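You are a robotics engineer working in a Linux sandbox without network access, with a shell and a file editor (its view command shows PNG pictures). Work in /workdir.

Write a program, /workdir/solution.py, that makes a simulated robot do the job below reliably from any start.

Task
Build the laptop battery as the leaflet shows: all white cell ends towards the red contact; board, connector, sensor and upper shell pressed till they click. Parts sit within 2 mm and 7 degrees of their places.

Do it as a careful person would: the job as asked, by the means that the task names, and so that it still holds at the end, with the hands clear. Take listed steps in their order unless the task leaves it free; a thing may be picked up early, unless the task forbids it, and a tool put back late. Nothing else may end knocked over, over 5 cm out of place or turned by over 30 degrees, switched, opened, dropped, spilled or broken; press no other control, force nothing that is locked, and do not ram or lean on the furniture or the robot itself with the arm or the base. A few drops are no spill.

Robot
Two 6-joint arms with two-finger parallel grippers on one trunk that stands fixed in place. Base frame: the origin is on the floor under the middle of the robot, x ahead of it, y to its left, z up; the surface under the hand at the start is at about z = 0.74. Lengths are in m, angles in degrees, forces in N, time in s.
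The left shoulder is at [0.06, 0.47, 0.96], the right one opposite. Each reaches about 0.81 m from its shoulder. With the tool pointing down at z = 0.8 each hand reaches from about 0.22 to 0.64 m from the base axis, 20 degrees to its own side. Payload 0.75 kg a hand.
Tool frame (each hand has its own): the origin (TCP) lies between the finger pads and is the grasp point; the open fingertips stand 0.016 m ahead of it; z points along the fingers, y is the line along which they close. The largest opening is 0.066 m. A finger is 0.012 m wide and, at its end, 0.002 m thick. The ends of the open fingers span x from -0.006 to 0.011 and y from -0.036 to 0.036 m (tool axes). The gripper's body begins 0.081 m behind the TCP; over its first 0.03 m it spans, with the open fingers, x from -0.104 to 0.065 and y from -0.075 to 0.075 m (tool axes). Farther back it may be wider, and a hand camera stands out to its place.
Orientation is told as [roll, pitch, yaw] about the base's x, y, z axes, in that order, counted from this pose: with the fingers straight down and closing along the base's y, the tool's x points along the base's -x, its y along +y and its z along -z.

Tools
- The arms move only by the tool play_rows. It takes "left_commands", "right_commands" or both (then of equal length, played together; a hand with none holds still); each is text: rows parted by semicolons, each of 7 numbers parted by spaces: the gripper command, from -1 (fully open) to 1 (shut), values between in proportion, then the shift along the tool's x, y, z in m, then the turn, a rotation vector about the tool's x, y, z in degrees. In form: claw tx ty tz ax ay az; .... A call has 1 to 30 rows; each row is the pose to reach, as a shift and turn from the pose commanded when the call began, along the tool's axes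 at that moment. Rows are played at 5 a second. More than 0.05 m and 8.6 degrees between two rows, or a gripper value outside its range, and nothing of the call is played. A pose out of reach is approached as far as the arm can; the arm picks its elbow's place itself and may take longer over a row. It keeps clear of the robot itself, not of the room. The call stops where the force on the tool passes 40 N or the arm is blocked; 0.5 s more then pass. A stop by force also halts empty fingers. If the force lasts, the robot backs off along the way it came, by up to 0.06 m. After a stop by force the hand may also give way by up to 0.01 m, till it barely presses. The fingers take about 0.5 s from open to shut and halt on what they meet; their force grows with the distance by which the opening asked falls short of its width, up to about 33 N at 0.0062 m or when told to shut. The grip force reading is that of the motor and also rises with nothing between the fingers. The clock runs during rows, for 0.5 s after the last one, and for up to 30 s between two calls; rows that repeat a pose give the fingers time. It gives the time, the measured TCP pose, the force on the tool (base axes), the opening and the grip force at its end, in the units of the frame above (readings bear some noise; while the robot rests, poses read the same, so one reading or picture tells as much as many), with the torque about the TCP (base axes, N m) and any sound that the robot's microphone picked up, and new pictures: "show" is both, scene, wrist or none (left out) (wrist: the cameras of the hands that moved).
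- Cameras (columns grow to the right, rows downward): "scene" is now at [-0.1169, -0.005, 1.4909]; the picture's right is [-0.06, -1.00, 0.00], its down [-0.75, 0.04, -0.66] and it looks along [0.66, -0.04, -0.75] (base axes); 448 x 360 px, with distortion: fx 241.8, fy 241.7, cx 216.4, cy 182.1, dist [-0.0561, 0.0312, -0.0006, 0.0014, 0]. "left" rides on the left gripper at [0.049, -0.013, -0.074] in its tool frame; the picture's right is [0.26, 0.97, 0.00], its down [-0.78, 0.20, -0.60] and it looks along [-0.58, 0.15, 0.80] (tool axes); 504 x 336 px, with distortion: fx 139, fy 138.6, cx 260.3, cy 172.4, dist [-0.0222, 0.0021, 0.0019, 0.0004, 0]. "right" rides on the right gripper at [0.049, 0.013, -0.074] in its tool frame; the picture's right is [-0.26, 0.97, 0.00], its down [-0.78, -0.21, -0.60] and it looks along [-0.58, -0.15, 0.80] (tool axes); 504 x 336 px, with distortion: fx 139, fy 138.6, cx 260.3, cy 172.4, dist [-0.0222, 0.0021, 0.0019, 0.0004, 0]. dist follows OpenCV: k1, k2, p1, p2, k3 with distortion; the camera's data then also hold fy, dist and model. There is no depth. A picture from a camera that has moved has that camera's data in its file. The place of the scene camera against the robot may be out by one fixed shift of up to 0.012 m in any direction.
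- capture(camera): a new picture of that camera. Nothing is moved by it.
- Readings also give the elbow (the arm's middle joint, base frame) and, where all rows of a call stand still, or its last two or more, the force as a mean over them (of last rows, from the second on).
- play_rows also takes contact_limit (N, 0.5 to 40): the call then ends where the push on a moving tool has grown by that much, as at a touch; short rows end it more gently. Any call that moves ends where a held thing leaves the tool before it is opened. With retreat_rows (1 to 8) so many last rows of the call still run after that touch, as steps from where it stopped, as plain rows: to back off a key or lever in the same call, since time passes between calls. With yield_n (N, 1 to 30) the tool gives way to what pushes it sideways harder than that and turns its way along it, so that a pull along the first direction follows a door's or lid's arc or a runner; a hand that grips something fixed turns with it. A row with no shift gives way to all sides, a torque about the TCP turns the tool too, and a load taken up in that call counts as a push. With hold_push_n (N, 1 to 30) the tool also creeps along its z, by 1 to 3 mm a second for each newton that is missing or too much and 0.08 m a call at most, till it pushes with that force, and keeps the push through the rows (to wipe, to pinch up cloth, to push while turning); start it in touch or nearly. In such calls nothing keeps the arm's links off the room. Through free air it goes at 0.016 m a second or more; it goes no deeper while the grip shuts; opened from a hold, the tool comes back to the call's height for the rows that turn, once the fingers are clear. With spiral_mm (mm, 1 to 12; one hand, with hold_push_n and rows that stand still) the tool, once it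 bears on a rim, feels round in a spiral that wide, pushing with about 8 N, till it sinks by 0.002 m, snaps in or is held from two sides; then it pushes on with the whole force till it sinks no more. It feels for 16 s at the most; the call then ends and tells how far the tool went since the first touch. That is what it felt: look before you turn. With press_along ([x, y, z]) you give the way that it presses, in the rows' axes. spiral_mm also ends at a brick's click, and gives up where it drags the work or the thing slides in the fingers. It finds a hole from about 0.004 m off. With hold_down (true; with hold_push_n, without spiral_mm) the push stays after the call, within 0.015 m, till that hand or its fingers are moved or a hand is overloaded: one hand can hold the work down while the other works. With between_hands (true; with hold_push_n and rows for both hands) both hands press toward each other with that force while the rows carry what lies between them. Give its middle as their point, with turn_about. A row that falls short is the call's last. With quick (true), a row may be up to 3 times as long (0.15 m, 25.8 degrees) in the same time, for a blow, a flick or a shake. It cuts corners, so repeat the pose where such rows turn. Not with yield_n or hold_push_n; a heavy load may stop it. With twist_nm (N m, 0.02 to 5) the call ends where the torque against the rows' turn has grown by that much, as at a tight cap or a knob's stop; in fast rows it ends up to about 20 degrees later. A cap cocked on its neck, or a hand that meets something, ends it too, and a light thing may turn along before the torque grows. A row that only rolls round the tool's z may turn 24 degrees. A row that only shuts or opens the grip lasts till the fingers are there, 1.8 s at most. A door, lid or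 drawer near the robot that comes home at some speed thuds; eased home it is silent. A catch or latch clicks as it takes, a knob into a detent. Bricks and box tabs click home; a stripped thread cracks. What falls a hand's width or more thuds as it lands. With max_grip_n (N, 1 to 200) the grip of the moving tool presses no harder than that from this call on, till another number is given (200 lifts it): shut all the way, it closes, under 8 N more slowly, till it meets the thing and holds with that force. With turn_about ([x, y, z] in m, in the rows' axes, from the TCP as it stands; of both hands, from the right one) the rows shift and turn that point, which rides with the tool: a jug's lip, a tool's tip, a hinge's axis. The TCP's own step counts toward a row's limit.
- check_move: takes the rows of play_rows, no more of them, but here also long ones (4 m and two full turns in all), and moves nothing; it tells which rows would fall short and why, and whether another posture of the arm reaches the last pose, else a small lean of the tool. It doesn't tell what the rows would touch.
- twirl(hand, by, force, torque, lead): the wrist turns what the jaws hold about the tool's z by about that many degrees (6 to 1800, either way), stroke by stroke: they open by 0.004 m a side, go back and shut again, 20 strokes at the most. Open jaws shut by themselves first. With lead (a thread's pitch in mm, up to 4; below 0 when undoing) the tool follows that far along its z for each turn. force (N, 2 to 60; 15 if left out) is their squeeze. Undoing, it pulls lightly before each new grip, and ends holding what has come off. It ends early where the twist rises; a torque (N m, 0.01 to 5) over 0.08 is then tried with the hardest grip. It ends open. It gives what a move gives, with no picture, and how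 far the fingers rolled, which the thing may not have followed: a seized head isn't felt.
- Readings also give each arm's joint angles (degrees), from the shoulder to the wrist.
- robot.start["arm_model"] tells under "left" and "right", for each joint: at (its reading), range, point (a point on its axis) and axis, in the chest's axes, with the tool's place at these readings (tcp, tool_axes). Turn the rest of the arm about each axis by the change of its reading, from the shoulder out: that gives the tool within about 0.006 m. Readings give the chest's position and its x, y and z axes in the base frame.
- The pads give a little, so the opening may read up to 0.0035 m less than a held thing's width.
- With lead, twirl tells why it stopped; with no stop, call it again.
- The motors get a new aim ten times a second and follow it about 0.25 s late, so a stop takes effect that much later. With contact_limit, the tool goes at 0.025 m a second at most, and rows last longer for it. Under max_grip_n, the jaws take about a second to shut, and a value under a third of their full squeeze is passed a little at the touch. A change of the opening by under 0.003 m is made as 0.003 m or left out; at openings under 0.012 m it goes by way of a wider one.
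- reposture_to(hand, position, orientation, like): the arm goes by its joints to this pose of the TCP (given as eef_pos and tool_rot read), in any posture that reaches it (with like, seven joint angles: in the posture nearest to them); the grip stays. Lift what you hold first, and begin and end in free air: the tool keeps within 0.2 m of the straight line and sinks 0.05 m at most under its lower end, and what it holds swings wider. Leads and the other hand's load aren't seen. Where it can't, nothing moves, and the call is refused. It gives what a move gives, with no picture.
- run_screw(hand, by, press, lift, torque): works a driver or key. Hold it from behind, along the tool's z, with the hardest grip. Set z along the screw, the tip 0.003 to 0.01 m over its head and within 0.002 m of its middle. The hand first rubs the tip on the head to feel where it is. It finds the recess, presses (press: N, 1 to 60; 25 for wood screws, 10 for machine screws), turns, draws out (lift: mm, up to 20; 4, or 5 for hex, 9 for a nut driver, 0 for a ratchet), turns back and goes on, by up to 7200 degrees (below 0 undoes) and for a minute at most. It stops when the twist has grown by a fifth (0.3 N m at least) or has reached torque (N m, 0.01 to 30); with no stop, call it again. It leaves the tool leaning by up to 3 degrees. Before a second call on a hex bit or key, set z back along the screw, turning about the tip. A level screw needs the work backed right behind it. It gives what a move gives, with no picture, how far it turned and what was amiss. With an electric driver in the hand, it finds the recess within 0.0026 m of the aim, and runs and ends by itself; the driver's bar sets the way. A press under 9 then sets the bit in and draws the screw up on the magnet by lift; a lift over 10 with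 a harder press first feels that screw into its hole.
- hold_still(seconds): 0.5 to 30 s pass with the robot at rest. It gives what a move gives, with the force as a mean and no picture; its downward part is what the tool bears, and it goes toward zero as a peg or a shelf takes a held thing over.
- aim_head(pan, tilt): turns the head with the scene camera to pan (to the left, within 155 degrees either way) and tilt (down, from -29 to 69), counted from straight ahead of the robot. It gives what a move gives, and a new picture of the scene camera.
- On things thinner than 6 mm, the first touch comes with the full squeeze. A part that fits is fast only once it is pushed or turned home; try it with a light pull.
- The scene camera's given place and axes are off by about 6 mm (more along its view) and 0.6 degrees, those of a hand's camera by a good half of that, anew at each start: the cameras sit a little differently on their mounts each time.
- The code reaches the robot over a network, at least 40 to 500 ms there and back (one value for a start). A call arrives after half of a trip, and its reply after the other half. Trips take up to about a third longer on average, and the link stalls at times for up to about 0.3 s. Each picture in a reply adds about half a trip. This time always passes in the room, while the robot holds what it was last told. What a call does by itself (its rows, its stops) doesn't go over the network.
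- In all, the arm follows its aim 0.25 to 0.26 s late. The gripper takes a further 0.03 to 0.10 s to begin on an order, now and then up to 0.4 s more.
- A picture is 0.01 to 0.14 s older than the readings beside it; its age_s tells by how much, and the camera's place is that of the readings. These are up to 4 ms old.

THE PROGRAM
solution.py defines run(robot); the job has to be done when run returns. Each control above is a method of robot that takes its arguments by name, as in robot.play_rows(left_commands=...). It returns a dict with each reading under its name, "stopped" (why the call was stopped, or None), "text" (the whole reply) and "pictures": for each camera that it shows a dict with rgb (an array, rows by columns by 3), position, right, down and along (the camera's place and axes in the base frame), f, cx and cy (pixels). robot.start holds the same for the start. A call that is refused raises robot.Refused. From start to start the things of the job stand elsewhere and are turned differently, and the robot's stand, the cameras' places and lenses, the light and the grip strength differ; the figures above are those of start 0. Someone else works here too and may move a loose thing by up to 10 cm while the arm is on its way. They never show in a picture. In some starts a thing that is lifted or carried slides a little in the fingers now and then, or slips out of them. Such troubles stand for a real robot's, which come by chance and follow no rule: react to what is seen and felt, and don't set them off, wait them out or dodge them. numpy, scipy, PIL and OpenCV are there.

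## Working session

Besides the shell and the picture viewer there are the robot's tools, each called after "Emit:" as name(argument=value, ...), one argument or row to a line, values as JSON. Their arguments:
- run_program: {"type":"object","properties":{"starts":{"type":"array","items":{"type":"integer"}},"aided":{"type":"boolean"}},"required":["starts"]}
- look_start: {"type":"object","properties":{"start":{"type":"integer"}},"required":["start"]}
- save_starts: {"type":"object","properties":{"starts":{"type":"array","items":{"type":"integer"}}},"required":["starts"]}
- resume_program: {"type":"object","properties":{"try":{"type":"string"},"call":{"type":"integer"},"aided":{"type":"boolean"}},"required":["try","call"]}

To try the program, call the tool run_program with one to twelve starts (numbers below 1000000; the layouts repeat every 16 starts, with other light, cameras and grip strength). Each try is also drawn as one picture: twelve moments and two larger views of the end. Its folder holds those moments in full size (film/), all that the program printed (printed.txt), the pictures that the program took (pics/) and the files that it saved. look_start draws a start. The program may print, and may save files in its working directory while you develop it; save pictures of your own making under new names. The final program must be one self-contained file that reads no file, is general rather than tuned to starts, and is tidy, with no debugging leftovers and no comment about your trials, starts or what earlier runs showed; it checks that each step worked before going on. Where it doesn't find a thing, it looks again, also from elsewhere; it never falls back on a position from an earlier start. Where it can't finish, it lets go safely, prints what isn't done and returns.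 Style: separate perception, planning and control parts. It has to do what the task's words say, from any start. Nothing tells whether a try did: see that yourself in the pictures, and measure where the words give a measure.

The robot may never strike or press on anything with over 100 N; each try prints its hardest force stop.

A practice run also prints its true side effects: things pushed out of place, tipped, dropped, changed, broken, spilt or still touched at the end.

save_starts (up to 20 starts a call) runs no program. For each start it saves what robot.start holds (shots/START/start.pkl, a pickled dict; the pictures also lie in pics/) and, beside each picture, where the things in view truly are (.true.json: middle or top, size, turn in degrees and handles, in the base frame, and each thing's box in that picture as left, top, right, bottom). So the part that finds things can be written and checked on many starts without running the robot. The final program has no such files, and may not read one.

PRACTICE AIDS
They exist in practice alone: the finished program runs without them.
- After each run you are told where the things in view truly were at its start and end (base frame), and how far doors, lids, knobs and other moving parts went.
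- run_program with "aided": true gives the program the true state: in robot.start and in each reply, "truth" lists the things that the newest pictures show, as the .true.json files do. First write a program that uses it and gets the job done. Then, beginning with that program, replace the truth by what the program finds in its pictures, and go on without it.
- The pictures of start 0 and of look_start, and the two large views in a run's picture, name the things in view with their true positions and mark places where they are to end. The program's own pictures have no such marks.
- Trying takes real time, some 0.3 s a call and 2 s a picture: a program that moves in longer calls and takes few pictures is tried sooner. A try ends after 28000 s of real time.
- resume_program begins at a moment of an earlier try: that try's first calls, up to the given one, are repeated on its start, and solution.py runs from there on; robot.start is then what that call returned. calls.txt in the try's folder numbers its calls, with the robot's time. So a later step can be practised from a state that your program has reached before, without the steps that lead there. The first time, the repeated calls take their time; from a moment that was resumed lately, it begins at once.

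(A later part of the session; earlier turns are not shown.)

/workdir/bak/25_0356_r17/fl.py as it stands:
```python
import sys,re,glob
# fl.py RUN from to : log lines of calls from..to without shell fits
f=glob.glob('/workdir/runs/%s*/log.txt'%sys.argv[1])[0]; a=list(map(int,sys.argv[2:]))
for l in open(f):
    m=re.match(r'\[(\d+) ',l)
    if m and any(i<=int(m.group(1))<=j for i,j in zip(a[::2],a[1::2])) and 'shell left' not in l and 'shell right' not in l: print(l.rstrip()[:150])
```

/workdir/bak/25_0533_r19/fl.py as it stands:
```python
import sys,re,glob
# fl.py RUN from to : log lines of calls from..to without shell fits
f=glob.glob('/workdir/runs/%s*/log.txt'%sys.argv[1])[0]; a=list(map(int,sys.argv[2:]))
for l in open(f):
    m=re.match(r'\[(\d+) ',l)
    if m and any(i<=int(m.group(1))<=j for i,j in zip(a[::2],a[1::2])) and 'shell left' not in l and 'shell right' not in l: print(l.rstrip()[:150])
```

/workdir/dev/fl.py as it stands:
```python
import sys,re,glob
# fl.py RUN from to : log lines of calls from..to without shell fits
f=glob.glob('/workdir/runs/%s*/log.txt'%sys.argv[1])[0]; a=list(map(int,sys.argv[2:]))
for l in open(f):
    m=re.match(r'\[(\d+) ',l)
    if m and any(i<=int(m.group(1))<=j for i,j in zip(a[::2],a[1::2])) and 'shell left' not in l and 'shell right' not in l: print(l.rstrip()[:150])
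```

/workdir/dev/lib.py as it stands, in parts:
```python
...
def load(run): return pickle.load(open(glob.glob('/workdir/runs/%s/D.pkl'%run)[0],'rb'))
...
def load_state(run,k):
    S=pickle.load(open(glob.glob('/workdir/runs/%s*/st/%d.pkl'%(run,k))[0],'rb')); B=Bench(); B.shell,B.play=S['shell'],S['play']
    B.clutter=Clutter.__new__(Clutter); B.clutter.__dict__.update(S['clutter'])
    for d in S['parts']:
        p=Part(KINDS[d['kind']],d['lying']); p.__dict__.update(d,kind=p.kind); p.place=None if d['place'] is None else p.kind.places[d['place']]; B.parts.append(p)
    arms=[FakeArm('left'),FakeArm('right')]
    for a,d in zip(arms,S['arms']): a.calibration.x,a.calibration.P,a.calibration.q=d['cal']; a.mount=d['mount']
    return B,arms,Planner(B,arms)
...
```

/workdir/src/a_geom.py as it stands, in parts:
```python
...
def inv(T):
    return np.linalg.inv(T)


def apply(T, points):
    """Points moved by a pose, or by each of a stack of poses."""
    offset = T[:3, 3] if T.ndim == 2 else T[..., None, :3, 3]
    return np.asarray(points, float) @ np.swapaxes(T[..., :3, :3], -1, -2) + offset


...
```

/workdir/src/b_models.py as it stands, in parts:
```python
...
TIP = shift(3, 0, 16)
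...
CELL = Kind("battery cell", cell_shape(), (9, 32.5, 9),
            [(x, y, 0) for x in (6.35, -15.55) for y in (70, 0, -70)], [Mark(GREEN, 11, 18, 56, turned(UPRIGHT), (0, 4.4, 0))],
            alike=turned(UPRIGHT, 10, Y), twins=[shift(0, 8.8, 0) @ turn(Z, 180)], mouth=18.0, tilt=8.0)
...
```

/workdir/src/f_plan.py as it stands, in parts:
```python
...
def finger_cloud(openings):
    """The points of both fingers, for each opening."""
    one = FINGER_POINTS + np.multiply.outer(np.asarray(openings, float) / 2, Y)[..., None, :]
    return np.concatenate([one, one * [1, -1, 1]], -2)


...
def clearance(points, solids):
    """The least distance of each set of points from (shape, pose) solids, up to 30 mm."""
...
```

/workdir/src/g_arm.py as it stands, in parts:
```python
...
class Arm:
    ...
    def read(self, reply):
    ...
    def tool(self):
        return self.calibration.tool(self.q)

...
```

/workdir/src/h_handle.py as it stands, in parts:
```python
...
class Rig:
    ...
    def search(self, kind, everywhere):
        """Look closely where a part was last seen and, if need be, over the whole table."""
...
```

View /workdir/v/a.png

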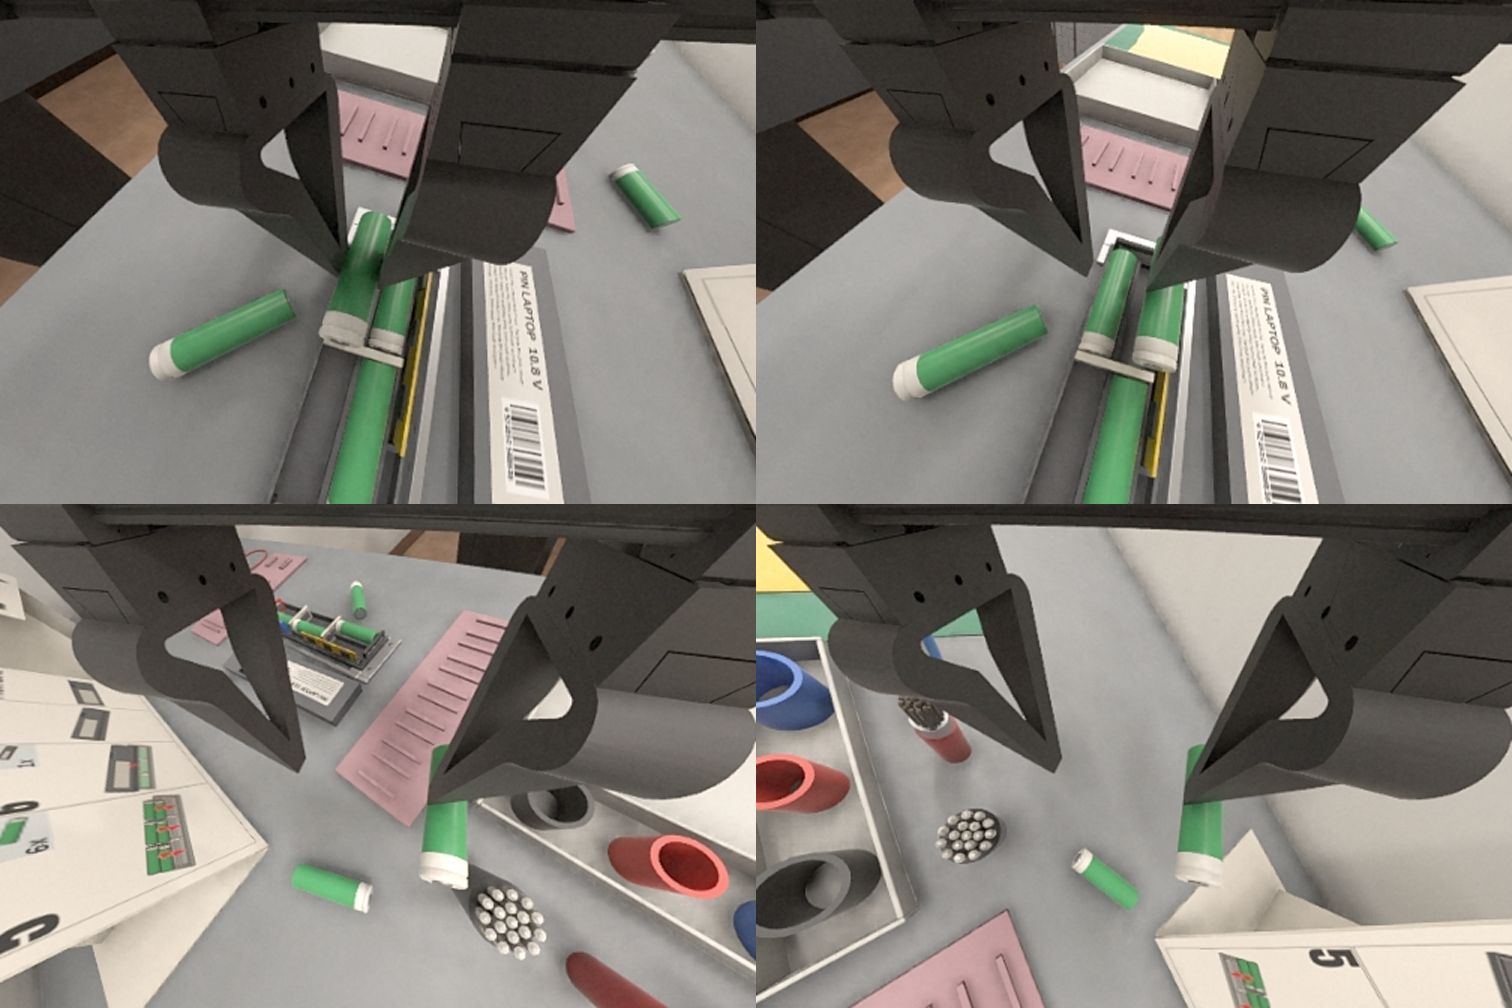

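```bash
cd /workdir && python3 dev/fl.py 019_start86 205 245 | grep -v "truth\|  pins" | cut -c1-150; cat > dev/t_rel.py <<'E'
from lib import *
import re
for d in sorted(glob.glob('/workdir/runs/%s_start*'%sys.argv[1])):
    calls=pickle.load(open(d+'/calls.pkl','rb')); log=open(d+'/log.txt').read().split('\n'); ts=np.array([c[5] for c in calls]); step=0; out=[]
    for i,l in enumerate(log):
        m=re.search(r'=== STEP (\d+)',l)
        if m: step=int(m.group(1))
        m=re.match(r'\[(\d+) (\d+)\] level toe (\S+) heel (\S+) back \S+ across (\S+)',l)
        if m and 7<=step<=12:
            k=np.abs(ts-int(m.group(2))).argmin(); B,arms,P=load_state(d.split('/')[-1],step+1); arm=arms[calls[k][0]=='right']
            T=[arm.calibration.tool(calls[j][2]) for j in(k,k+1,k+2)]; S=inv(B.shell); tips=[(S@t@TIP)[:3,3] for t in T]; t=S@T[0]
            B.parts=[p for p in B.parts if p.place is not None and p.place is not CELL.places[step-7]]
            cl=[clearance(apply(T[j],finger_cloud(o))[None],[(p.kind.solid,p.lying) for p in B.parts])[0] for j,o in((0,18),(2,22))]
            pop=any('pop' in x for x in log[i:i+3])
            out.append('%d:r%+3.0f z%.0f%+.1f%+.1f x%+.1f c%.1f/%.1f%s'%(step-7,np.degrees(np.arcsin(t[0,2])),tips[0][2],tips[1][2]-tips[0][2],tips[2][2]-tips[0][2],tips[2][0]-CELL.places[step-7][0,3],*cl,' POP' if pop else ''))
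    print(d[-2:],' | '.join(out))
E
dev/py dev/t_rel.py 019;  dev/py dev/t_rel.py 017 2>&1 | tail -14
```

```text
[205 509] dip toe 1.0 heel 8.0 back 2.1 across 0.2 wanted 0.7
[206 511] slide toe 0.5 heel 7.1 back -1.2 across -0.1
[207 512] heel toe 0.7 heel 4.3 back -1.3 across -0.1
[208 514] level toe 1.6 heel 1.3 back -1.4 across -0.3
[209 515]  fit 92 held control board agr 0.33 len 547 [-0.2 0.0 0.1 0.3 -0.8 -0.0] share 0.34 [0.0]
[209 515] down toe 0.2 heel -1.4 back -0.4 across 0.0
[210 518] press 6 reads 11 [-0.1 0.4 -0.3]
[211 519] press 8 reads 13 [-0.1 0.4 -0.3]
[212 520] press 10 reads 15 [-0.2 0.3 -0.4]
[213 521] press 12 reads 19 [-0.2 0.3 -0.4]
[214 522] SOUND ['heard: snap']
[214 522] press 14 reads 20 [0.2 0.3 -1.4]
[218 529] === STEP 5 connector cpu 71
[218 529] plan connector 8.6 (left,False) (right,True) [567.5 255.0 743.0]
[220 539]  fit 94 lying connector agr 0.49 len 258 [2.6 0.7 -0.9 -0.7 0.4 1.2] share 0.70 [-8.3 0.0]
[220 539] plan connector 9.5 (left,False) (right,True) (left,True) [570.1 255.7 742.1]
[223 552]  fit 95 lying connector agr 0.55 len 189 [-0.3 0.0 -0.0 1.0 -0.3 -0.3] share 0.94 [0.0 -8.3]
[223 552]   window 37 shown 1.00
[223 552]   window 76 shown 0.23
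[223 552]  fit 96 lying upper battery shell agr 0.63 len 610 [1.7 -0.9 -0.7 -0.1 -0.0 1.7] share 0.72 [0.0 -116.8]
[224 554]  fit 97 lying connector agr 0.48 len 385 [-0.0 -0.2 -0.2 -0.4 0.1 -0.1] share 0.81 [0.0 -8.3]
[227 558] at the grasp left [0.5 -0.4 -0.0]
[228 560] gap 22.7 of 24.0
[229 562]  fit 98 held connector agr 0.43 len 171 [1.0 -0.1 -0.1 -0.2 1.0 0.2] share 0.52 [0.0 -8.3]
[229 562] plan connector 6.1 (left,False) (right,True) (left,True) [572.6 256.9 767.9]
[231 572] SOUND ['heard: pop']
[232 573]  fit 99 held connector agr 0.43 len 171 [-0.3 0.1 -0.3 0.9 0.7 0.7] share 0.78 [0.0 -8.3]
[234 578]  fit 100 offered connector agr 0.27 len 379 [0.9 3.5 -4.5 1.7 -0.2 0.7] share 0.74 [0.0 -8.3]
[235 580]  fit 101 offered connector agr 0.24 len 770 [0.3 0.2 0.1 0.8 0.2 0.4] share 0.56 [0.0 -8.3]
[239 586] at the grasp right [0.7 1.2 1.5]
[240 588] gap 5.3 of 6.0
[244 597]  fit 102 held connector agr 0.20 len 132 [1.5 -0.3 -0.4 0.5 0.1 -0.5] share 0.33 [0.0 -8.3]
[244 597] plan connector 4.0 (right,False) (left,True) [389.2 9.1 849.5]
[245 602]  fit 103 held connector agr 0.25 len 136 [0.4 -0.2 -0.5 -0.8 0.9 -0.0] share 0.59 [0.0 -8.3]
80 0:r+10 z14-0.8-4.3 x-2.1 c1.0/0.9 | 1:r -1 z15-3.6-4.9 x-1.6 c5.0/4.4 | 2:r+20 z17-2.7-2.6 x+0.2 c1.1/0.1 POP | 3:r+10 z15-1.5-3.3 x-0.4 c1.7/1.1 | 4:r +9 z13-0.8+0.0 x+2.6 c1.3/-1.4 | 5:r+11 z18-2.7-7.3 x-1.7 c3.5/0.9
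81 0:r+10 z15-2.1-1.9 x-2.1 c1.9/1.9 | 1:r+11 z16-2.5-2.6 x-1.4 c3.8/2.9 | 2:r+20 z18-3.6-4.8 x-3.1 c1.4/2.6 | 3:r+10 z16-1.8-1.2 x+1.0 c2.9/1.2 | 4:r+12 z19-1.8-2.7 x-2.4 c6.3/4.7 | 5:r+19 z14-0.8+0.5 x+3.4 c2.4/0.8
82 0:r+19 z16-3.4-1.8 x+3.4 c0.8/-1.3 POP | 1:r +0 z14-1.3-1.4 x-2.0 c3.7/4.5 | 2:r+21 z15-1.2-0.1 x-0.4 c2.9/0.6 | 3:r+10 z13-1.8-1.7 x+3.1 c0.1/-2.1 | 4:r +1 z17-3.4-3.4 x-1.1 c2.4/1.6 | 5:r+10 z17-2.8-4.3 x-1.4 c3.1/2.6
83 0:r+20 z16-1.9-0.9 x+0.4 c3.7/1.7 | 1:r+10 z17-3.2-3.2 x-1.9 c3.1/3.1 | 2:r+21 z16-2.2-0.0 x-1.8 c0.8/1.8 | 3:r -0 z17-1.5-1.7 x-0.7 c2.8/2.1 | 4:r+11 z17-1.5-3.0 x-2.5 c4.5/4.0 | 5:r -0 z16-2.5-3.3 x-2.0 c4.0/1.0
85 0:r+20 z16-1.9-0.8 x+2.3 c3.0/-0.1 | 1:r+10 z14-1.5-3.7 x-3.0 c4.0/2.9 | 2:r+30 z14-0.5+0.4 x+2.8 c1.9/-1.6 | 3:r+11 z15-1.8-2.2 x+1.9 c3.0/-0.6 | 4:r+10 z15-1.9-3.3 x-2.1 c4.4/2.8 | 5:r -0 z15-1.7-4.8 x-2.1 c1.1/0.9
86 0:r+10 z15-1.6-3.2 x-2.1 c1.0/1.5 | 1:r -0 z17-1.0-1.2 x+0.2 c3.2/3.1 | 2:r+21 z15-1.7-0.1 x-1.3 c1.9/1.4 | 3:r +0 z18-1.0-2.1 x-1.7 c3.3/2.9 | 4:r +1 z14-1.0-1.4 x-1.2 c2.2/1.6 | 5:r +9 z17-2.1-3.3 x-2.4 c4.8/3.4
87 0:r+10 z17-2.2-2.1 x-0.8 c0.6/1.1 | 1:r+11 z14-1.9-0.5 x+2.5 c2.4/1.4 | 2:r+21 z17-2.3-3.9 x-3.0 c1.4/3.1 | 3:r +9 z21-2.0-2.0 x-2.3 c6.4/5.8 | 4:r+10 z19-2.1-2.1 x-1.8 c6.7/4.2 | 5:r+10 z15-1.1-1.0 x-1.6 c4.5/2.9
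89 0:r+20 z18-3.3-2.5 x+0.1 c3.3/1.8 | 1:r+11 z16-3.1-3.9 x-3.4 c4.9/5.0 | 2:r+21 z15-2.0-1.6 x+1.4 c0.8/-1.0 POP | 3:r +9 z17-3.3-5.6 x-2.0 c3.1/2.8 | 4:r+10 z16-3.6-3.9 x-0.9 c2.3/1.8 | 5:r +9 z17-4.6-5.6 x-2.1 c4.2/2.8
90 0:r+10 z15-2.1-2.0 x-2.1 c0.2/1.9 | 1:r+11 z17-2.6-2.8 x-1.5 c3.2/2.9 | 2:r+21 z18-3.2-2.8 x-2.0 c1.6/2.3 | 3:r+10 z19-1.0-2.5 x-1.0 c5.9/4.0 | 4:r+10 z14-2.3-2.1 x+2.4 c0.6/-1.2 | 5:r+10 z18-0.2-2.3 x-4.6 c7.7/6.5
91 0:r+20 z17-1.8+0.3 x+2.6 c3.3/1.1 POP | 1:r+11 z15-2.5-2.1 x+0.5 c3.1/2.5 | 2:r+20 z19-4.3-3.6 x-1.5 c1.7/1.5 | 3:r+10 z15-1.2-0.8 x-0.2 c4.4/1.6 | 4:r+28 z16-0.5+0.5 x+3.5 c5.0/3.4 | 5:r+30 z19-1.5-1.7 x-1.7 c8.8/8.4
93 0:r+10 z14-1.5-3.6 x-1.6 c-1.8/0.7 | 1:r+10 z17-3.3-3.8 x-3.6 c4.6/5.1 | 2:r+10 z18+0.0-0.3 x+0.8 c-0.5/-0.5 | 3:r +9 z15-1.3-3.3 x-1.1 c1.9/1.9 | 4:r+11 z18-1.5-4.2 x-3.3 c4.9/4.6 | 5:r +1 z13-1.1-1.4 x-1.2 c1.9/0.6
95 0:r -1 z14-1.2-1.4 x-1.0 c-1.3/-1.1 | 1:r +1 z15-0.9-4.2 x-1.9 c1.1/0.2 | 2:r+20 z17-0.8-2.1 x+0.3 c0.1/0.1 | 3:r +0 z17-1.0-1.7 x-2.3 c3.4/3.5 | 4:r +9 z16-1.6-2.5 x-0.6 c3.5/1.5 | 5:r+11 z17-2.7-2.4 x+0.3 c3.1/1.6
64 0:r+10 z17+0.4-0.9 x-0.1 c2.1/0.9 | 1:r +0 z17+0.4+0.9 x+2.4 c5.5/4.8 | 2:r+20 z16-0.0+0.4 x+0.5 c1.9/0.2 | 3:r -0 z12+0.0+0.3 x-0.7 c1.0/0.5 | 4:r +1 z16+0.0+0.1 x-1.8 c3.6/2.3 | 5:r+10 z19+0.8+1.1 x-1.4 c5.4/5.8
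65 0:r+19 z18+0.1+0.2 x+0.8 c3.8/2.6 | 0:r+12 z22-0.0+0.2 x+5.8 c3.8/4.4 | 0:r+17 z17+0.6+0.6 x+3.7 c-0.8/-0.9 | 1:r+11 z17+0.9+1.1 x+3.2 c4.8/5.3 | 2:r+20 z17-0.4-0.4 x+0.1 c1.9/0.1 | 2:r+10 z16-0.1+0.2 x+0.5 c6.1/7.0 | 3:r+10 z15+0.3+0.5 x+1.6 c2.7/1.4 | 4:r+11 z19+1.8+2.1 x+2.5 c4.3/4.3 | 5:r+10 z18-0.5-0.5 x+0.1 c4.7/3.4
67 
68 0:r+10 z16+0.1+0.3 x+0.7 c1.7/0.4 | 1:r -0 z14-0.0+0.1 x-0.1 c2.1/2.0 | 2:r+19 z23+0.2+0.2 x+3.8 c-0.3/0.5 | 3:r+10 z18+0.2+0.4 x+2.2 c3.6/2.2 | 4:r +0 z20+0.4+1.0 x+2.1 c3.8/2.4 | 5:r -0 z16+0.3+0.3 x-1.9 c3.5/2.3
69 0:r+10 z14+0.0-0.1 x+0.0 c-0.1/0.1 | 1:r+11 z18+1.0-0.3 x+0.1 c3.2/3.1 | 2:r+29 z22+0.4-1.0 x+2.7 c0.2/0.2 | 3:r+11 z15+2.6+2.3 x+1.4 c2.0/1.3 | 4:r+11 z15+0.4-4.1 x-2.1 c4.6/2.6 | 5:r+10 z17+1.8+1.9 x+1.0 c4.3/3.9
71 0:r+10 z15-0.2+0.1 x-0.5 c1.9/0.7 | 1:r+11 z15+2.1+2.3 x+3.0 c3.3/4.8 | 2:r+20 z21+0.3+0.6 x-0.7 c2.7/1.1 | 3:r +9 z20+0.8+1.1 x+2.5 c5.1/4.7 | 4:r +9 z16-0.9-4.5 x-1.0 c2.9/1.8 | 5:r+10 z15+0.0+0.1 x+1.9 c1.7/0.7
72 0:r+20 z17+2.5+2.7 x+3.6 c1.0/3.3 | 1:r+10 z18-0.2-0.3 x+0.9 c5.7/5.0 | 2:r+20 z17-0.3-0.5 x-1.5 c2.8/1.6 | 3:r+10 z18+0.1+0.5 x+2.0 c3.4/3.0 | 4:r +9 z14+0.2+0.4 x+2.3 c1.1/-0.7 | 5:r+10 z16+0.4+0.4 x+0.2 c4.1/2.8
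74 0:r+20 z17+0.2+0.1 x-0.5 c4.7/3.3 | 1:r+11 z16+0.7+0.7 x+2.1 c2.7/2.8 | 2:r+20 z18+1.0+1.6 x+3.1 c1.0/2.0 | 3:r -0 z15+1.5+1.2 x+0.4 c2.1/1.2 | 4:r+10 z17+1.6+1.6 x+2.8 c2.9/2.9 | 5:r +9 z16+0.3-0.9 x+1.4 c3.0/0.8
75 0:r+10 z16+0.3+0.6 x+0.4 c2.1/0.8 | 1:r+11 z17+0.9+1.1 x+1.4 c2.9/3.9 | 2:r+29 z18+0.8+1.7 x+2.2 c1.5/-0.0 | 3:r+10 z19-0.0+0.0 x+1.7 c3.9/2.2 | 4:r+10 z20+1.9+1.9 x+2.5 c5.3/5.2 | 5:r +9 z14+2.1+2.3 x+2.1 c2.2/1.0
76 0:r+20 z16+0.4+0.6 x+2.1 c0.9/0.5 | 1:r -0 z15+0.0+0.2 x+0.6 c5.1/5.2 | 2:r+11 z15+0.0-0.1 x-1.9 c2.0/1.0 | 3:r+10 z15+1.4+1.7 x+3.5 c0.8/0.8 | 4:r -0 z12-0.0-1.2 x-0.6 c1.2/-0.1 | 5:r+10 z15+0.1+0.0 x-1.3 c4.1/2.8
78 0:r+11 z17-0.0+0.2 x+1.5 c2.2/0.0 | 1:r -1 z16+0.7+0.8 x+2.5 c3.6/4.4 | 2:r+11 z15-0.1+0.2 x+0.3 c-0.8/-0.4 | 3:r +0 z18+0.1+0.5 x+0.9 c3.8/2.1 | 4:r -0 z14+0.1+0.2 x+0.8 c2.0/-0.3 | 5:r +2 z19+1.1+2.0 x-1.2 c-0.2/2.0
79 0:r+20 z16+0.1+0.2 x-2.1 c4.9/4.1 | 1:r +1 z14+2.5+1.4 x+3.0 c1.6/2.5 | 2:r+20 z18-2.8-1.6 x-1.2 c1.8/1.1 | 3:r +0 z14+1.2+1.4 x+0.5 c1.9/0.9 | 4:r -0 z18-1.4-1.0 x-2.5 c4.8/3.8 | 5:r+10 z17-2.2-2.1 x+0.4 c3.9/1.8
```

```bash
cd /workdir && wc -l src/*.py && cat src/g_arm.py
```

```text
   177 src/a_geom.py
   174 src/b_models.py
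   272 src/c_fit.py
   247 src/d_detect.py
   266 src/d_find.py
   144 src/e_kin.py
   454 src/f_plan.py
   134 src/g_arm.py
   254 src/h_handle.py
   226 src/i_fit.py
   112 src/j_job.py
  2460 total
# ======================================================================================
# Control of one arm
# ======================================================================================

class Trouble(Exception):
    """A step did not go as planned."""


class Arm:
    """Moves one arm so that its tool truly gets where it is wanted, and takes its pictures."""

    def __init__(self, robot, side):
        self.robot, self.side, self.sign = robot, side, 1 if side == "left" else -1
        shoulder = np.add(robot.start["chest position"], robot.start["arm_model"][side]["point"][1])
        self.chain = Chain(1000 * shoulder)
        self.calibration, self.lag = Calibration(self.chain), Lag()
        self.way, self.opening, self.command = np.zeros(6), OPEN, None
        self.gain, self.clicked, self.mishaps = 1.0, False, []
        self.read(robot.start)
        self.mount = inv(self.told) @ View(robot.start["pictures"][side]).told

    def read(self, reply):
        turned = Rotation.from_euler("xyz", reply[self.side + "_tool_rot"], degrees=True).as_matrix()
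        self.told = pose(turned, 1000 * np.array(reply[self.side + "_eef_pos"])) @ DOWN
        self.q = self.chain.inverse(self.told)
        self.gap = 1000 * reply[self.side + "_finger_gap"]
        self.force = np.linalg.norm(reply[self.side + "_wrist_force"])
        self.calibration.move_to(self.q)
        self.clicked |= bool(re.search("heard.*(snap|click)", reply["text"]))
        self.reply = reply

    @property
    def tool(self):
        return self.calibration.tool(self.q)

    def solids(self):
        return fingers(self.tool, self.gap) + [(BODY, self.tool)]

    def anchor(self):
        """Rows count from the commanded pose, which is known only after a move to a given pose."""
        for _ in range(4):
            command = self.chain.forward(self.chain.limited(self.q + self.lag.expected(self.q, np.zeros(6))))
            angles = Rotation.from_matrix((command @ DOWN)[:3, :3]).as_euler("xyz", degrees=True)
            try:
                self.read(self.robot.reposture_to(hand=self.side, position=command[:3, 3] / 1000, orientation=angles,
                                                  like=self.reply[self.side + "_joint angles"]))
                self.command, self.way = command, np.zeros(6)
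                return
            except self.robot.Refused:
                note("ANCHOR REFUSED")  #dev
                self.play([shift((10, 0, 12) @ self.told[:3, :3])])
        raise Trouble("the %s arm cannot get free" % self.side)

    def play(self, steps, **extra):
        rows = ";".join("%.4f %.6f %.6f %.6f %.4f %.4f %.4f" % (1 - 2 * self.opening / OPEN, *v[:3] / 1000, *v[3:])
                        for v in map(to_vector, steps))
        try:
            self.read(self.robot.play_rows(**{self.side + "_commands": rows}, **extra))
        except self.robot.Refused as refusal:
            raise Trouble("a move of the %s arm was refused: %s" % (self.side, refusal))

    def commands(self, postures):
        """Commanded poses, near enough to each other, that make up for sag and friction."""
        poses, last = [self.command], self.q
        for q in postures:
            self.way = np.where(abs(q - last) > 0.04, np.sign(q - last), self.way)
            goal = self.chain.limited(q + self.lag.expected(q, self.way))
            poses += between(poses[-1], self.chain.forward(goal), 48, 8.4)
            last = q
        return poses[1:]

    def run(self, postures, rest=1, free=True, show=False):
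        """Pass through joint postures. In free air, the rest of the lag is learnt."""
        if self.command is None:
            self.anchor()
        start, poses = self.q, self.commands(postures)
        poses += [poses[-1] if poses else self.command] * (rest + show)
        while poses:
            now, poses = poses[:20], poses[20:]
            self.play(inv(self.command) @ now, **{"show": "wrist"} if show and not poses else {})
            self.command = now[-1]
            trace_call(self, free)  #dev
            if self.reply["stopped"] or "out of reach" in self.reply["text"]:
                self.command, free = None, False
                if self.reply["stopped"] or poses or distance(self.told, now[-1])[0] > 25:
                    self.mishaps.append(self.tool)
                    raise Trouble("the %s arm was stopped" % self.side)
        if free and len(postures):
            self.lag.learn(self.q, self.way, self.chain.inverse(self.command) - self.q, abs(self.q - start).max())
        return self.view() if show else None

    def view(self):
        picture = self.reply["pictures"].get(self.side) or self.robot.capture(camera=self.side)["pictures"][self.side]
        view = View(picture, self.gain)
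        view.arm, view.q, view.gap = self, self.q, self.gap
        trace_view(view)  #dev
        return self.place(view)

    def place(self, view):
        """Give one of this arm's pictures its pose, by what is now known of the arm."""
        self.calibration.move_to(view.q)
        view.tool = self.calibration.tool(view.q)
        view.pose = view.tool @ self.mount
        return view

    def move(self, goal, step=30.0, **how):
        return self.run(self.calibration.posture(np.array(between(self.tool, goal, step))), **how)

    def bear(self, goal, force, rows=2, **how):
        """Aim for a pose and, as far as something is in the way, push on it with a force."""
        q = self.calibration.posture(goal)
        start = self.q if self.command is None else self.chain.inverse(self.command) - self.lag.expected(self.q, self.way)
        end = q + self.chain.give(q, force)
        return self.run(start + np.linspace(0, 1, rows + 1)[1:, None] * (end - start), free=False, **how)

    def relax(self):
        """Stay in place and push on nothing."""
        self.way = np.zeros(6)
        self.run([self.q], free=False)

    def miss(self, goal, point=TIP):
        """From where a point of the tool is to where it would be at the goal."""
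        return (goal @ point)[:3, 3] - (self.tool @ point)[:3, 3]

    def settle(self, goal, tolerance=0.8, point=TIP, tries=4):
        """The joints stick and slip, so a pose is approached again until it is met."""
        for _ in range(tries):
            if np.linalg.norm(self.miss(goal, point) / tolerance) < 1:
                return
            self.move(goal)

    def grip(self, opening, rest=3, show=False):
        self.opening = opening
        return self.run([], rest, show=show)
```

```bash
cd /workdir && cat src/h_handle.py
```

```text
# ======================================================================================
# Control: looking round, and handling parts
# ======================================================================================

class Rig:
    """Both arms and the bench, with the moves through free air and the looks at the table."""

    def __init__(self, robot):
        self.robot, self.bench = robot, Bench()
        self.arms = [Arm(robot, "left"), Arm(robot, "right")]
        self.planner = Planner(self.bench, self.arms)

    def travel(self, arm, goal, **how):
        return arm.run(self.planner.route(arm, goal), **how)

    @staticmethod
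    def parked(arm):
        return pointing([300, 380 * arm.sign, 1000], -30 * arm.sign)

    def park(self, arm):
        if distance(arm.tool, self.parked(arm))[0] > 40:
            self.travel(arm, self.parked(arm))

    def make_way(self, arm):
        self.park(self.planner.other(arm))

    def listen(self):
        """Forget the clicks that have been heard so far."""
        for arm in self.arms:
            arm.clicked = False

    def scene(self):
        return View(self.robot.capture(camera="scene")["pictures"]["scene"])

    def get_ready(self):
        """Find the lower shell, learn how the hands and their cameras truly sit, and find the parts."""
        bench = self.bench
        for arm in self.arms:
            self.park(arm)
        scene = self.scene()
        score, bench.shell = find_shell(scene)
        for pan in 0, 25, -25:
            if score < 0.6:
                scene = View(self.robot.aim_head(pan=pan, tilt=52)["pictures"]["scene"])
                score, bench.shell = find_shell(scene)
        if score < 0.6:
            raise Trouble("the lower shell is not to be seen")
        scene.rgb *= table_gain(scene, bench.shell)
        views = []
        for arm in self.arms:
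            wide = self.look_over(arm)
            arm.gain = np.median([table_gain(view, bench.shell) for view in wide], 0)
            for view in wide:
                view.rgb *= arm.gain
            views += wide + self.calibrate(arm)
            self.park(arm)
        bench.take_stock([view.arm.place(view) for view in views] + [scene], KINDS, True)

    def look_over(self, arm):
        spots = (320, 400), (480, 400), (470, 170), (320, 90)
        return [self.travel(arm, pointing([x, y * arm.sign, 950]), show=True) for x, y in spots]

    def calibrate(self, arm):
        views = []
        for seed in range(3):
            fresh = []
            for goal, opening in zip(self.planner.sights(arm, seed), (OPEN, OPEN, 36, OPEN, 36)):
                arm.opening = opening
                fresh.append(self.travel(arm, goal, show=True))
            calibrate_camera(arm, fresh[:4])
            views += fresh
            missed = [view for k, view in enumerate(fresh) if not self.bench.register(view, k < 3)]
            if sum(not self.bench.register(view) for view in missed) <= 1:
                note("calibrated", arm.side, arm.calibration.x[:15])  #dev
                return views
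        raise Trouble("the %s hand's camera does not make out the lower shell" % arm.side)

    def search(self, kind, everywhere):
        """Look closely where a part was last seen and, if need be, over the whole table."""
        bench, views, spots = self.bench, [], self.bench.last_seen.get(kind, [])[:1]
        for arm in self.arms:
            goals = [goal for spot in spots for goal in self.planner.closer_sights(arm, spot)]
            if goals or everywhere or not spots:
                self.make_way(arm)
                arm.opening = OPEN
                views += [self.travel(arm, goal, show=True) for goal in goals]
                views += self.look_over(arm) if everywhere or not spots else []
                self.park(arm)
        scene = self.scene()
        scene.rgb *= table_gain(scene, bench.shell)
        bench.take_stock(views + [scene], [kind], False)


class Handler:
    """Picks parts up, passes them on and sets them down. A step ends early, with nothing amiss,
    where a closer look shows that it has to be planned anew."""

    ROUGH, NEAR = np.array([6, 6, 4, 5, 5, 7.0]), np.array([2, 2, 2, 1.5, 1.5, 2])
    SLIPPED = np.array([1.5, 0.3, 1.0, 2, 3.5, 1.2])

    def __init__(self, rig):
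        self.rig, self.bench, self.planner = rig, rig.bench, rig.planner

    def watch(self, part, view, spread=SLIPPED):
        """See that a part is still in the hand, and how."""
        if part.dropped:
            raise Trouble("the %s has slipped out" % part.kind.name)
        self.bench.locate_held(part, view, spread)

    def sight(self, part, views, spread):
        if not self.bench.locate(part, views, spread):
            self.bench.lose(part)
            raise Trouble("the %s is not where it was seen" % part.kind.name)

    def close_on(self, part, grasp):
        """The last of the way to a part, and the grip."""
        arm, goal = grasp.arm, part.lying @ grasp.tool
        part.tries, part.shaky = part.tries + 1, True
        arm.settle(drawn_back(goal, 11), 1.0)
        arm.move(goal, 5, free=False)
        arm.settle(goal, 1.2, tries=2)
        note("at the grasp", arm.side, arm.miss(goal))  #dev
        if np.linalg.norm(arm.miss(goal)) > 4.5:
            raise Trouble("the fingers do not get to the %s" % part.kind.name)
        arm.grip(0, 5)
        note("gap %.1f of %.1f" % (arm.gap, grasp.width))  #dev
        if not max(0.45 * grasp.width, grasp.width - 4) < arm.gap < grasp.width + 0.5:
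            raise Trouble("the fingers have not got the %s" % part.kind.name)
        part.grasped(arm, grasp.width)

    def look_for_pins(self, part, arm):
        """Look at the connector from the side till it is plain which edge has the pins."""
        for goal in self.planner.side_sights(arm, part):
            if part.undecided:
                arm.opening = OPEN
                self.sight(part, [self.rig.travel(arm, goal, show=True)], self.ROUGH)

    def come_to(self, part, grasp):
        """Bring the open fingers up to a part, and tell whether the grasp still fits it."""
        arm, planned = grasp.arm, part.lying
        if part.kind is CONNECTOR and part.undecided:
            self.look_for_pins(part, arm)
            if distance(planned, part.lying)[1] > 25:
                return False
        arm.opening = max(spread_for(grasp.width), 30)
        views = [self.rig.travel(arm, drawn_back(part.lying @ grasp.tool, 45), show=True)]
        self.sight(part, views, self.ROUGH)
        tips = apply(part.lying @ grasp.tool, finger_cloud(arm.opening))
        for other in self.bench.parts:
            if other is not part and other.place is None and clearance(tips, [(other.kind.solid, other.lying)]) < 8:
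                self.bench.locate(other, views, self.ROUGH / 2)
        if distance(planned, part.lying)[1] > 25 or np.isinf(
                self.planner.stand_cost(arm, part.lying @ grasp.tool[None], spread_for(grasp.width), part, 0.3)[0]):
            return False
        arm.opening, planned = spread_for(grasp.width), part.lying
        views.append(arm.move(drawn_back(planned @ grasp.tool, 15), 15, show=True))
        self.sight(part, views, self.NEAR)
        return distance(planned, part.lying)[1] < 25

    def pick(self, part, grasp):
        if part.tries > 4:
            self.bench.lose(part)
            raise Trouble("the %s cannot be picked up" % part.kind.name)
        part.tries += 1
        self.planner.tried.append(part.lying @ grasp.tool)
        self.rig.make_way(grasp.arm)
        if self.come_to(part, grasp):
            self.close_on(part, grasp)
        self.planner.tried.pop()
        if part.holder:
            self.watch(part, grasp.arm.move(shift(0, 0, 24) @ grasp.arm.tool, 8, show=True))

    def hand_over(self, part, giving, taking):
        giver, taker, planned = giving.arm, taking.arm, part.in_hand
        self.rig.park(taker)
        self.watch(part, self.rig.travel(giver, self.planner.meeting(giving, taking) @ giving.tool, show=True))
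        if np.greater(distance(planned, part.in_hand), (3, 8)).any():
            return
        part.lying, taker.opening = part.pose, max(spread_for(taking.width), 30)
        self.rig.travel(taker, drawn_back(part.lying @ taking.tool, 70))
        views = []
        for way, spread in (38, [4, 4, 4, 2, 2, 2]), (13, [2, 2, 2, 1.5, 1.5, 1.5]):
            views.append(taker.move(drawn_back(part.lying @ taking.tool, way), 15, show=True))
            self.bench.locate_offered(part, views, spread)
            if distance(planned, part.in_hand)[1] > 45:
                return taker.move(drawn_back(taker.tool, 60))
            taker.opening = spread_for(taking.width)
        part.regrasps += 1
        self.close_on(part, taking)
        giver.grip(spread_for(giving.width))
        giver.move(drawn_back(giver.tool, 55), 12)
        self.rig.park(giver)
        self.watch(part, taker.grip(0, 0, show=True))

    def let_go(self, part):
        """Ease off without lifting, open the fingers, draw them off and see where the part stays."""
        arm = part.holder
        arm.bear(arm.tool, -1.5 * Z, 1)
        part.released()
        arm.grip(loosened(part.kind, part.width))
        arm.move(drawn_back(arm.tool, 12), 4, free=False)
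        arm.opening = max(arm.opening, 30)
        return arm.move(drawn_back(arm.tool, 16), 8, show=True)

    def set_down(self, part, taking=None):
        arm = part.holder
        spot = self.planner.stopover(part, Grasp(arm, inv(part.in_hand), part.width), taking)[1]
        if spot is None:
            raise Trouble("there is no room for the %s" % part.kind.name)
        self.rig.make_way(arm)
        self.watch(part, self.rig.travel(arm, shift(0, 0, 22) @ spot @ inv(part.in_hand), show=True))
        spot = min((spot @ twin for twin in part.kind.twins), key=lambda T: distance(T, part.pose)[1])
        arm.move(shift(0, 0, 4) @ spot @ inv(part.in_hand), 8)
        arm.bear(spot @ inv(part.in_hand), -2.5 * Z, 4)
        part.regrasps += 1
        self.sight(part, [self.let_go(part)], self.NEAR)

    def touch(self, arm, tool):
        """Bring shut fingertips down on something, and give the pose in which they bear on it."""
        arm.settle(shift(0, 0, 7) @ tool, 1.0)
        for depth in 1.5, 4, 7:
            arm.move(shift(0, 0, -depth) @ tool, 3, free=False)
            if arm.miss(shift(0, 0, -depth) @ tool)[2] < -1.2:
                break
        return arm.tool

    def lift_off(self, arm):
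        arm.relax()
        arm.move(shift(0, 0, 14) @ arm.tool, 5, free=False)
        arm.opening = 36
        return arm.move(drawn_back(arm.tool, 20), 10, show=True)

    def pull_nearer(self, part):
        """Hook the fingertips behind a part that is too far away to be gripped, and draw it nearer."""
        plan = self.planner.pull(part)
        if not plan:
            self.bench.lose(part)
            raise Trouble("the %s is out of reach" % part.kind.name)
        arm, tool, way, moved = plan
        note("pull", arm.side, tool[:3, 3], tool[:3, 2], way)  #dev
        self.rig.make_way(arm)
        planned, arm.opening = part.lying, 36
        self.sight(part, [self.rig.travel(arm, drawn_back(shift(0, 0, 12) @ tool, 35), show=True)], self.ROUGH)
        if np.greater(distance(planned, part.lying), (8, 10)).any():
            return
        tool, arm.opening = part.lying @ inv(planned) @ tool, 0
        arm.move(shift(0, 0, 12) @ tool, 12)
        arm.settle(shift(0, 0, 9) @ tool, 1.5)
        arm.move(shift(0, 0, -3) @ tool, 3, free=False)
        arm.bear(shift(way - 4 * Z) @ tool, unit(way) - 0.5 * Z, 18)
        note("pulled", arm.miss(shift(way) @ tool))  #dev
        part.lying = moved
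        arm.move(shift(-4 * unit(way)) @ arm.tool, 2, free=False)
        self.sight(part, [self.lift_off(arm)], 1.5 * self.ROUGH)
```

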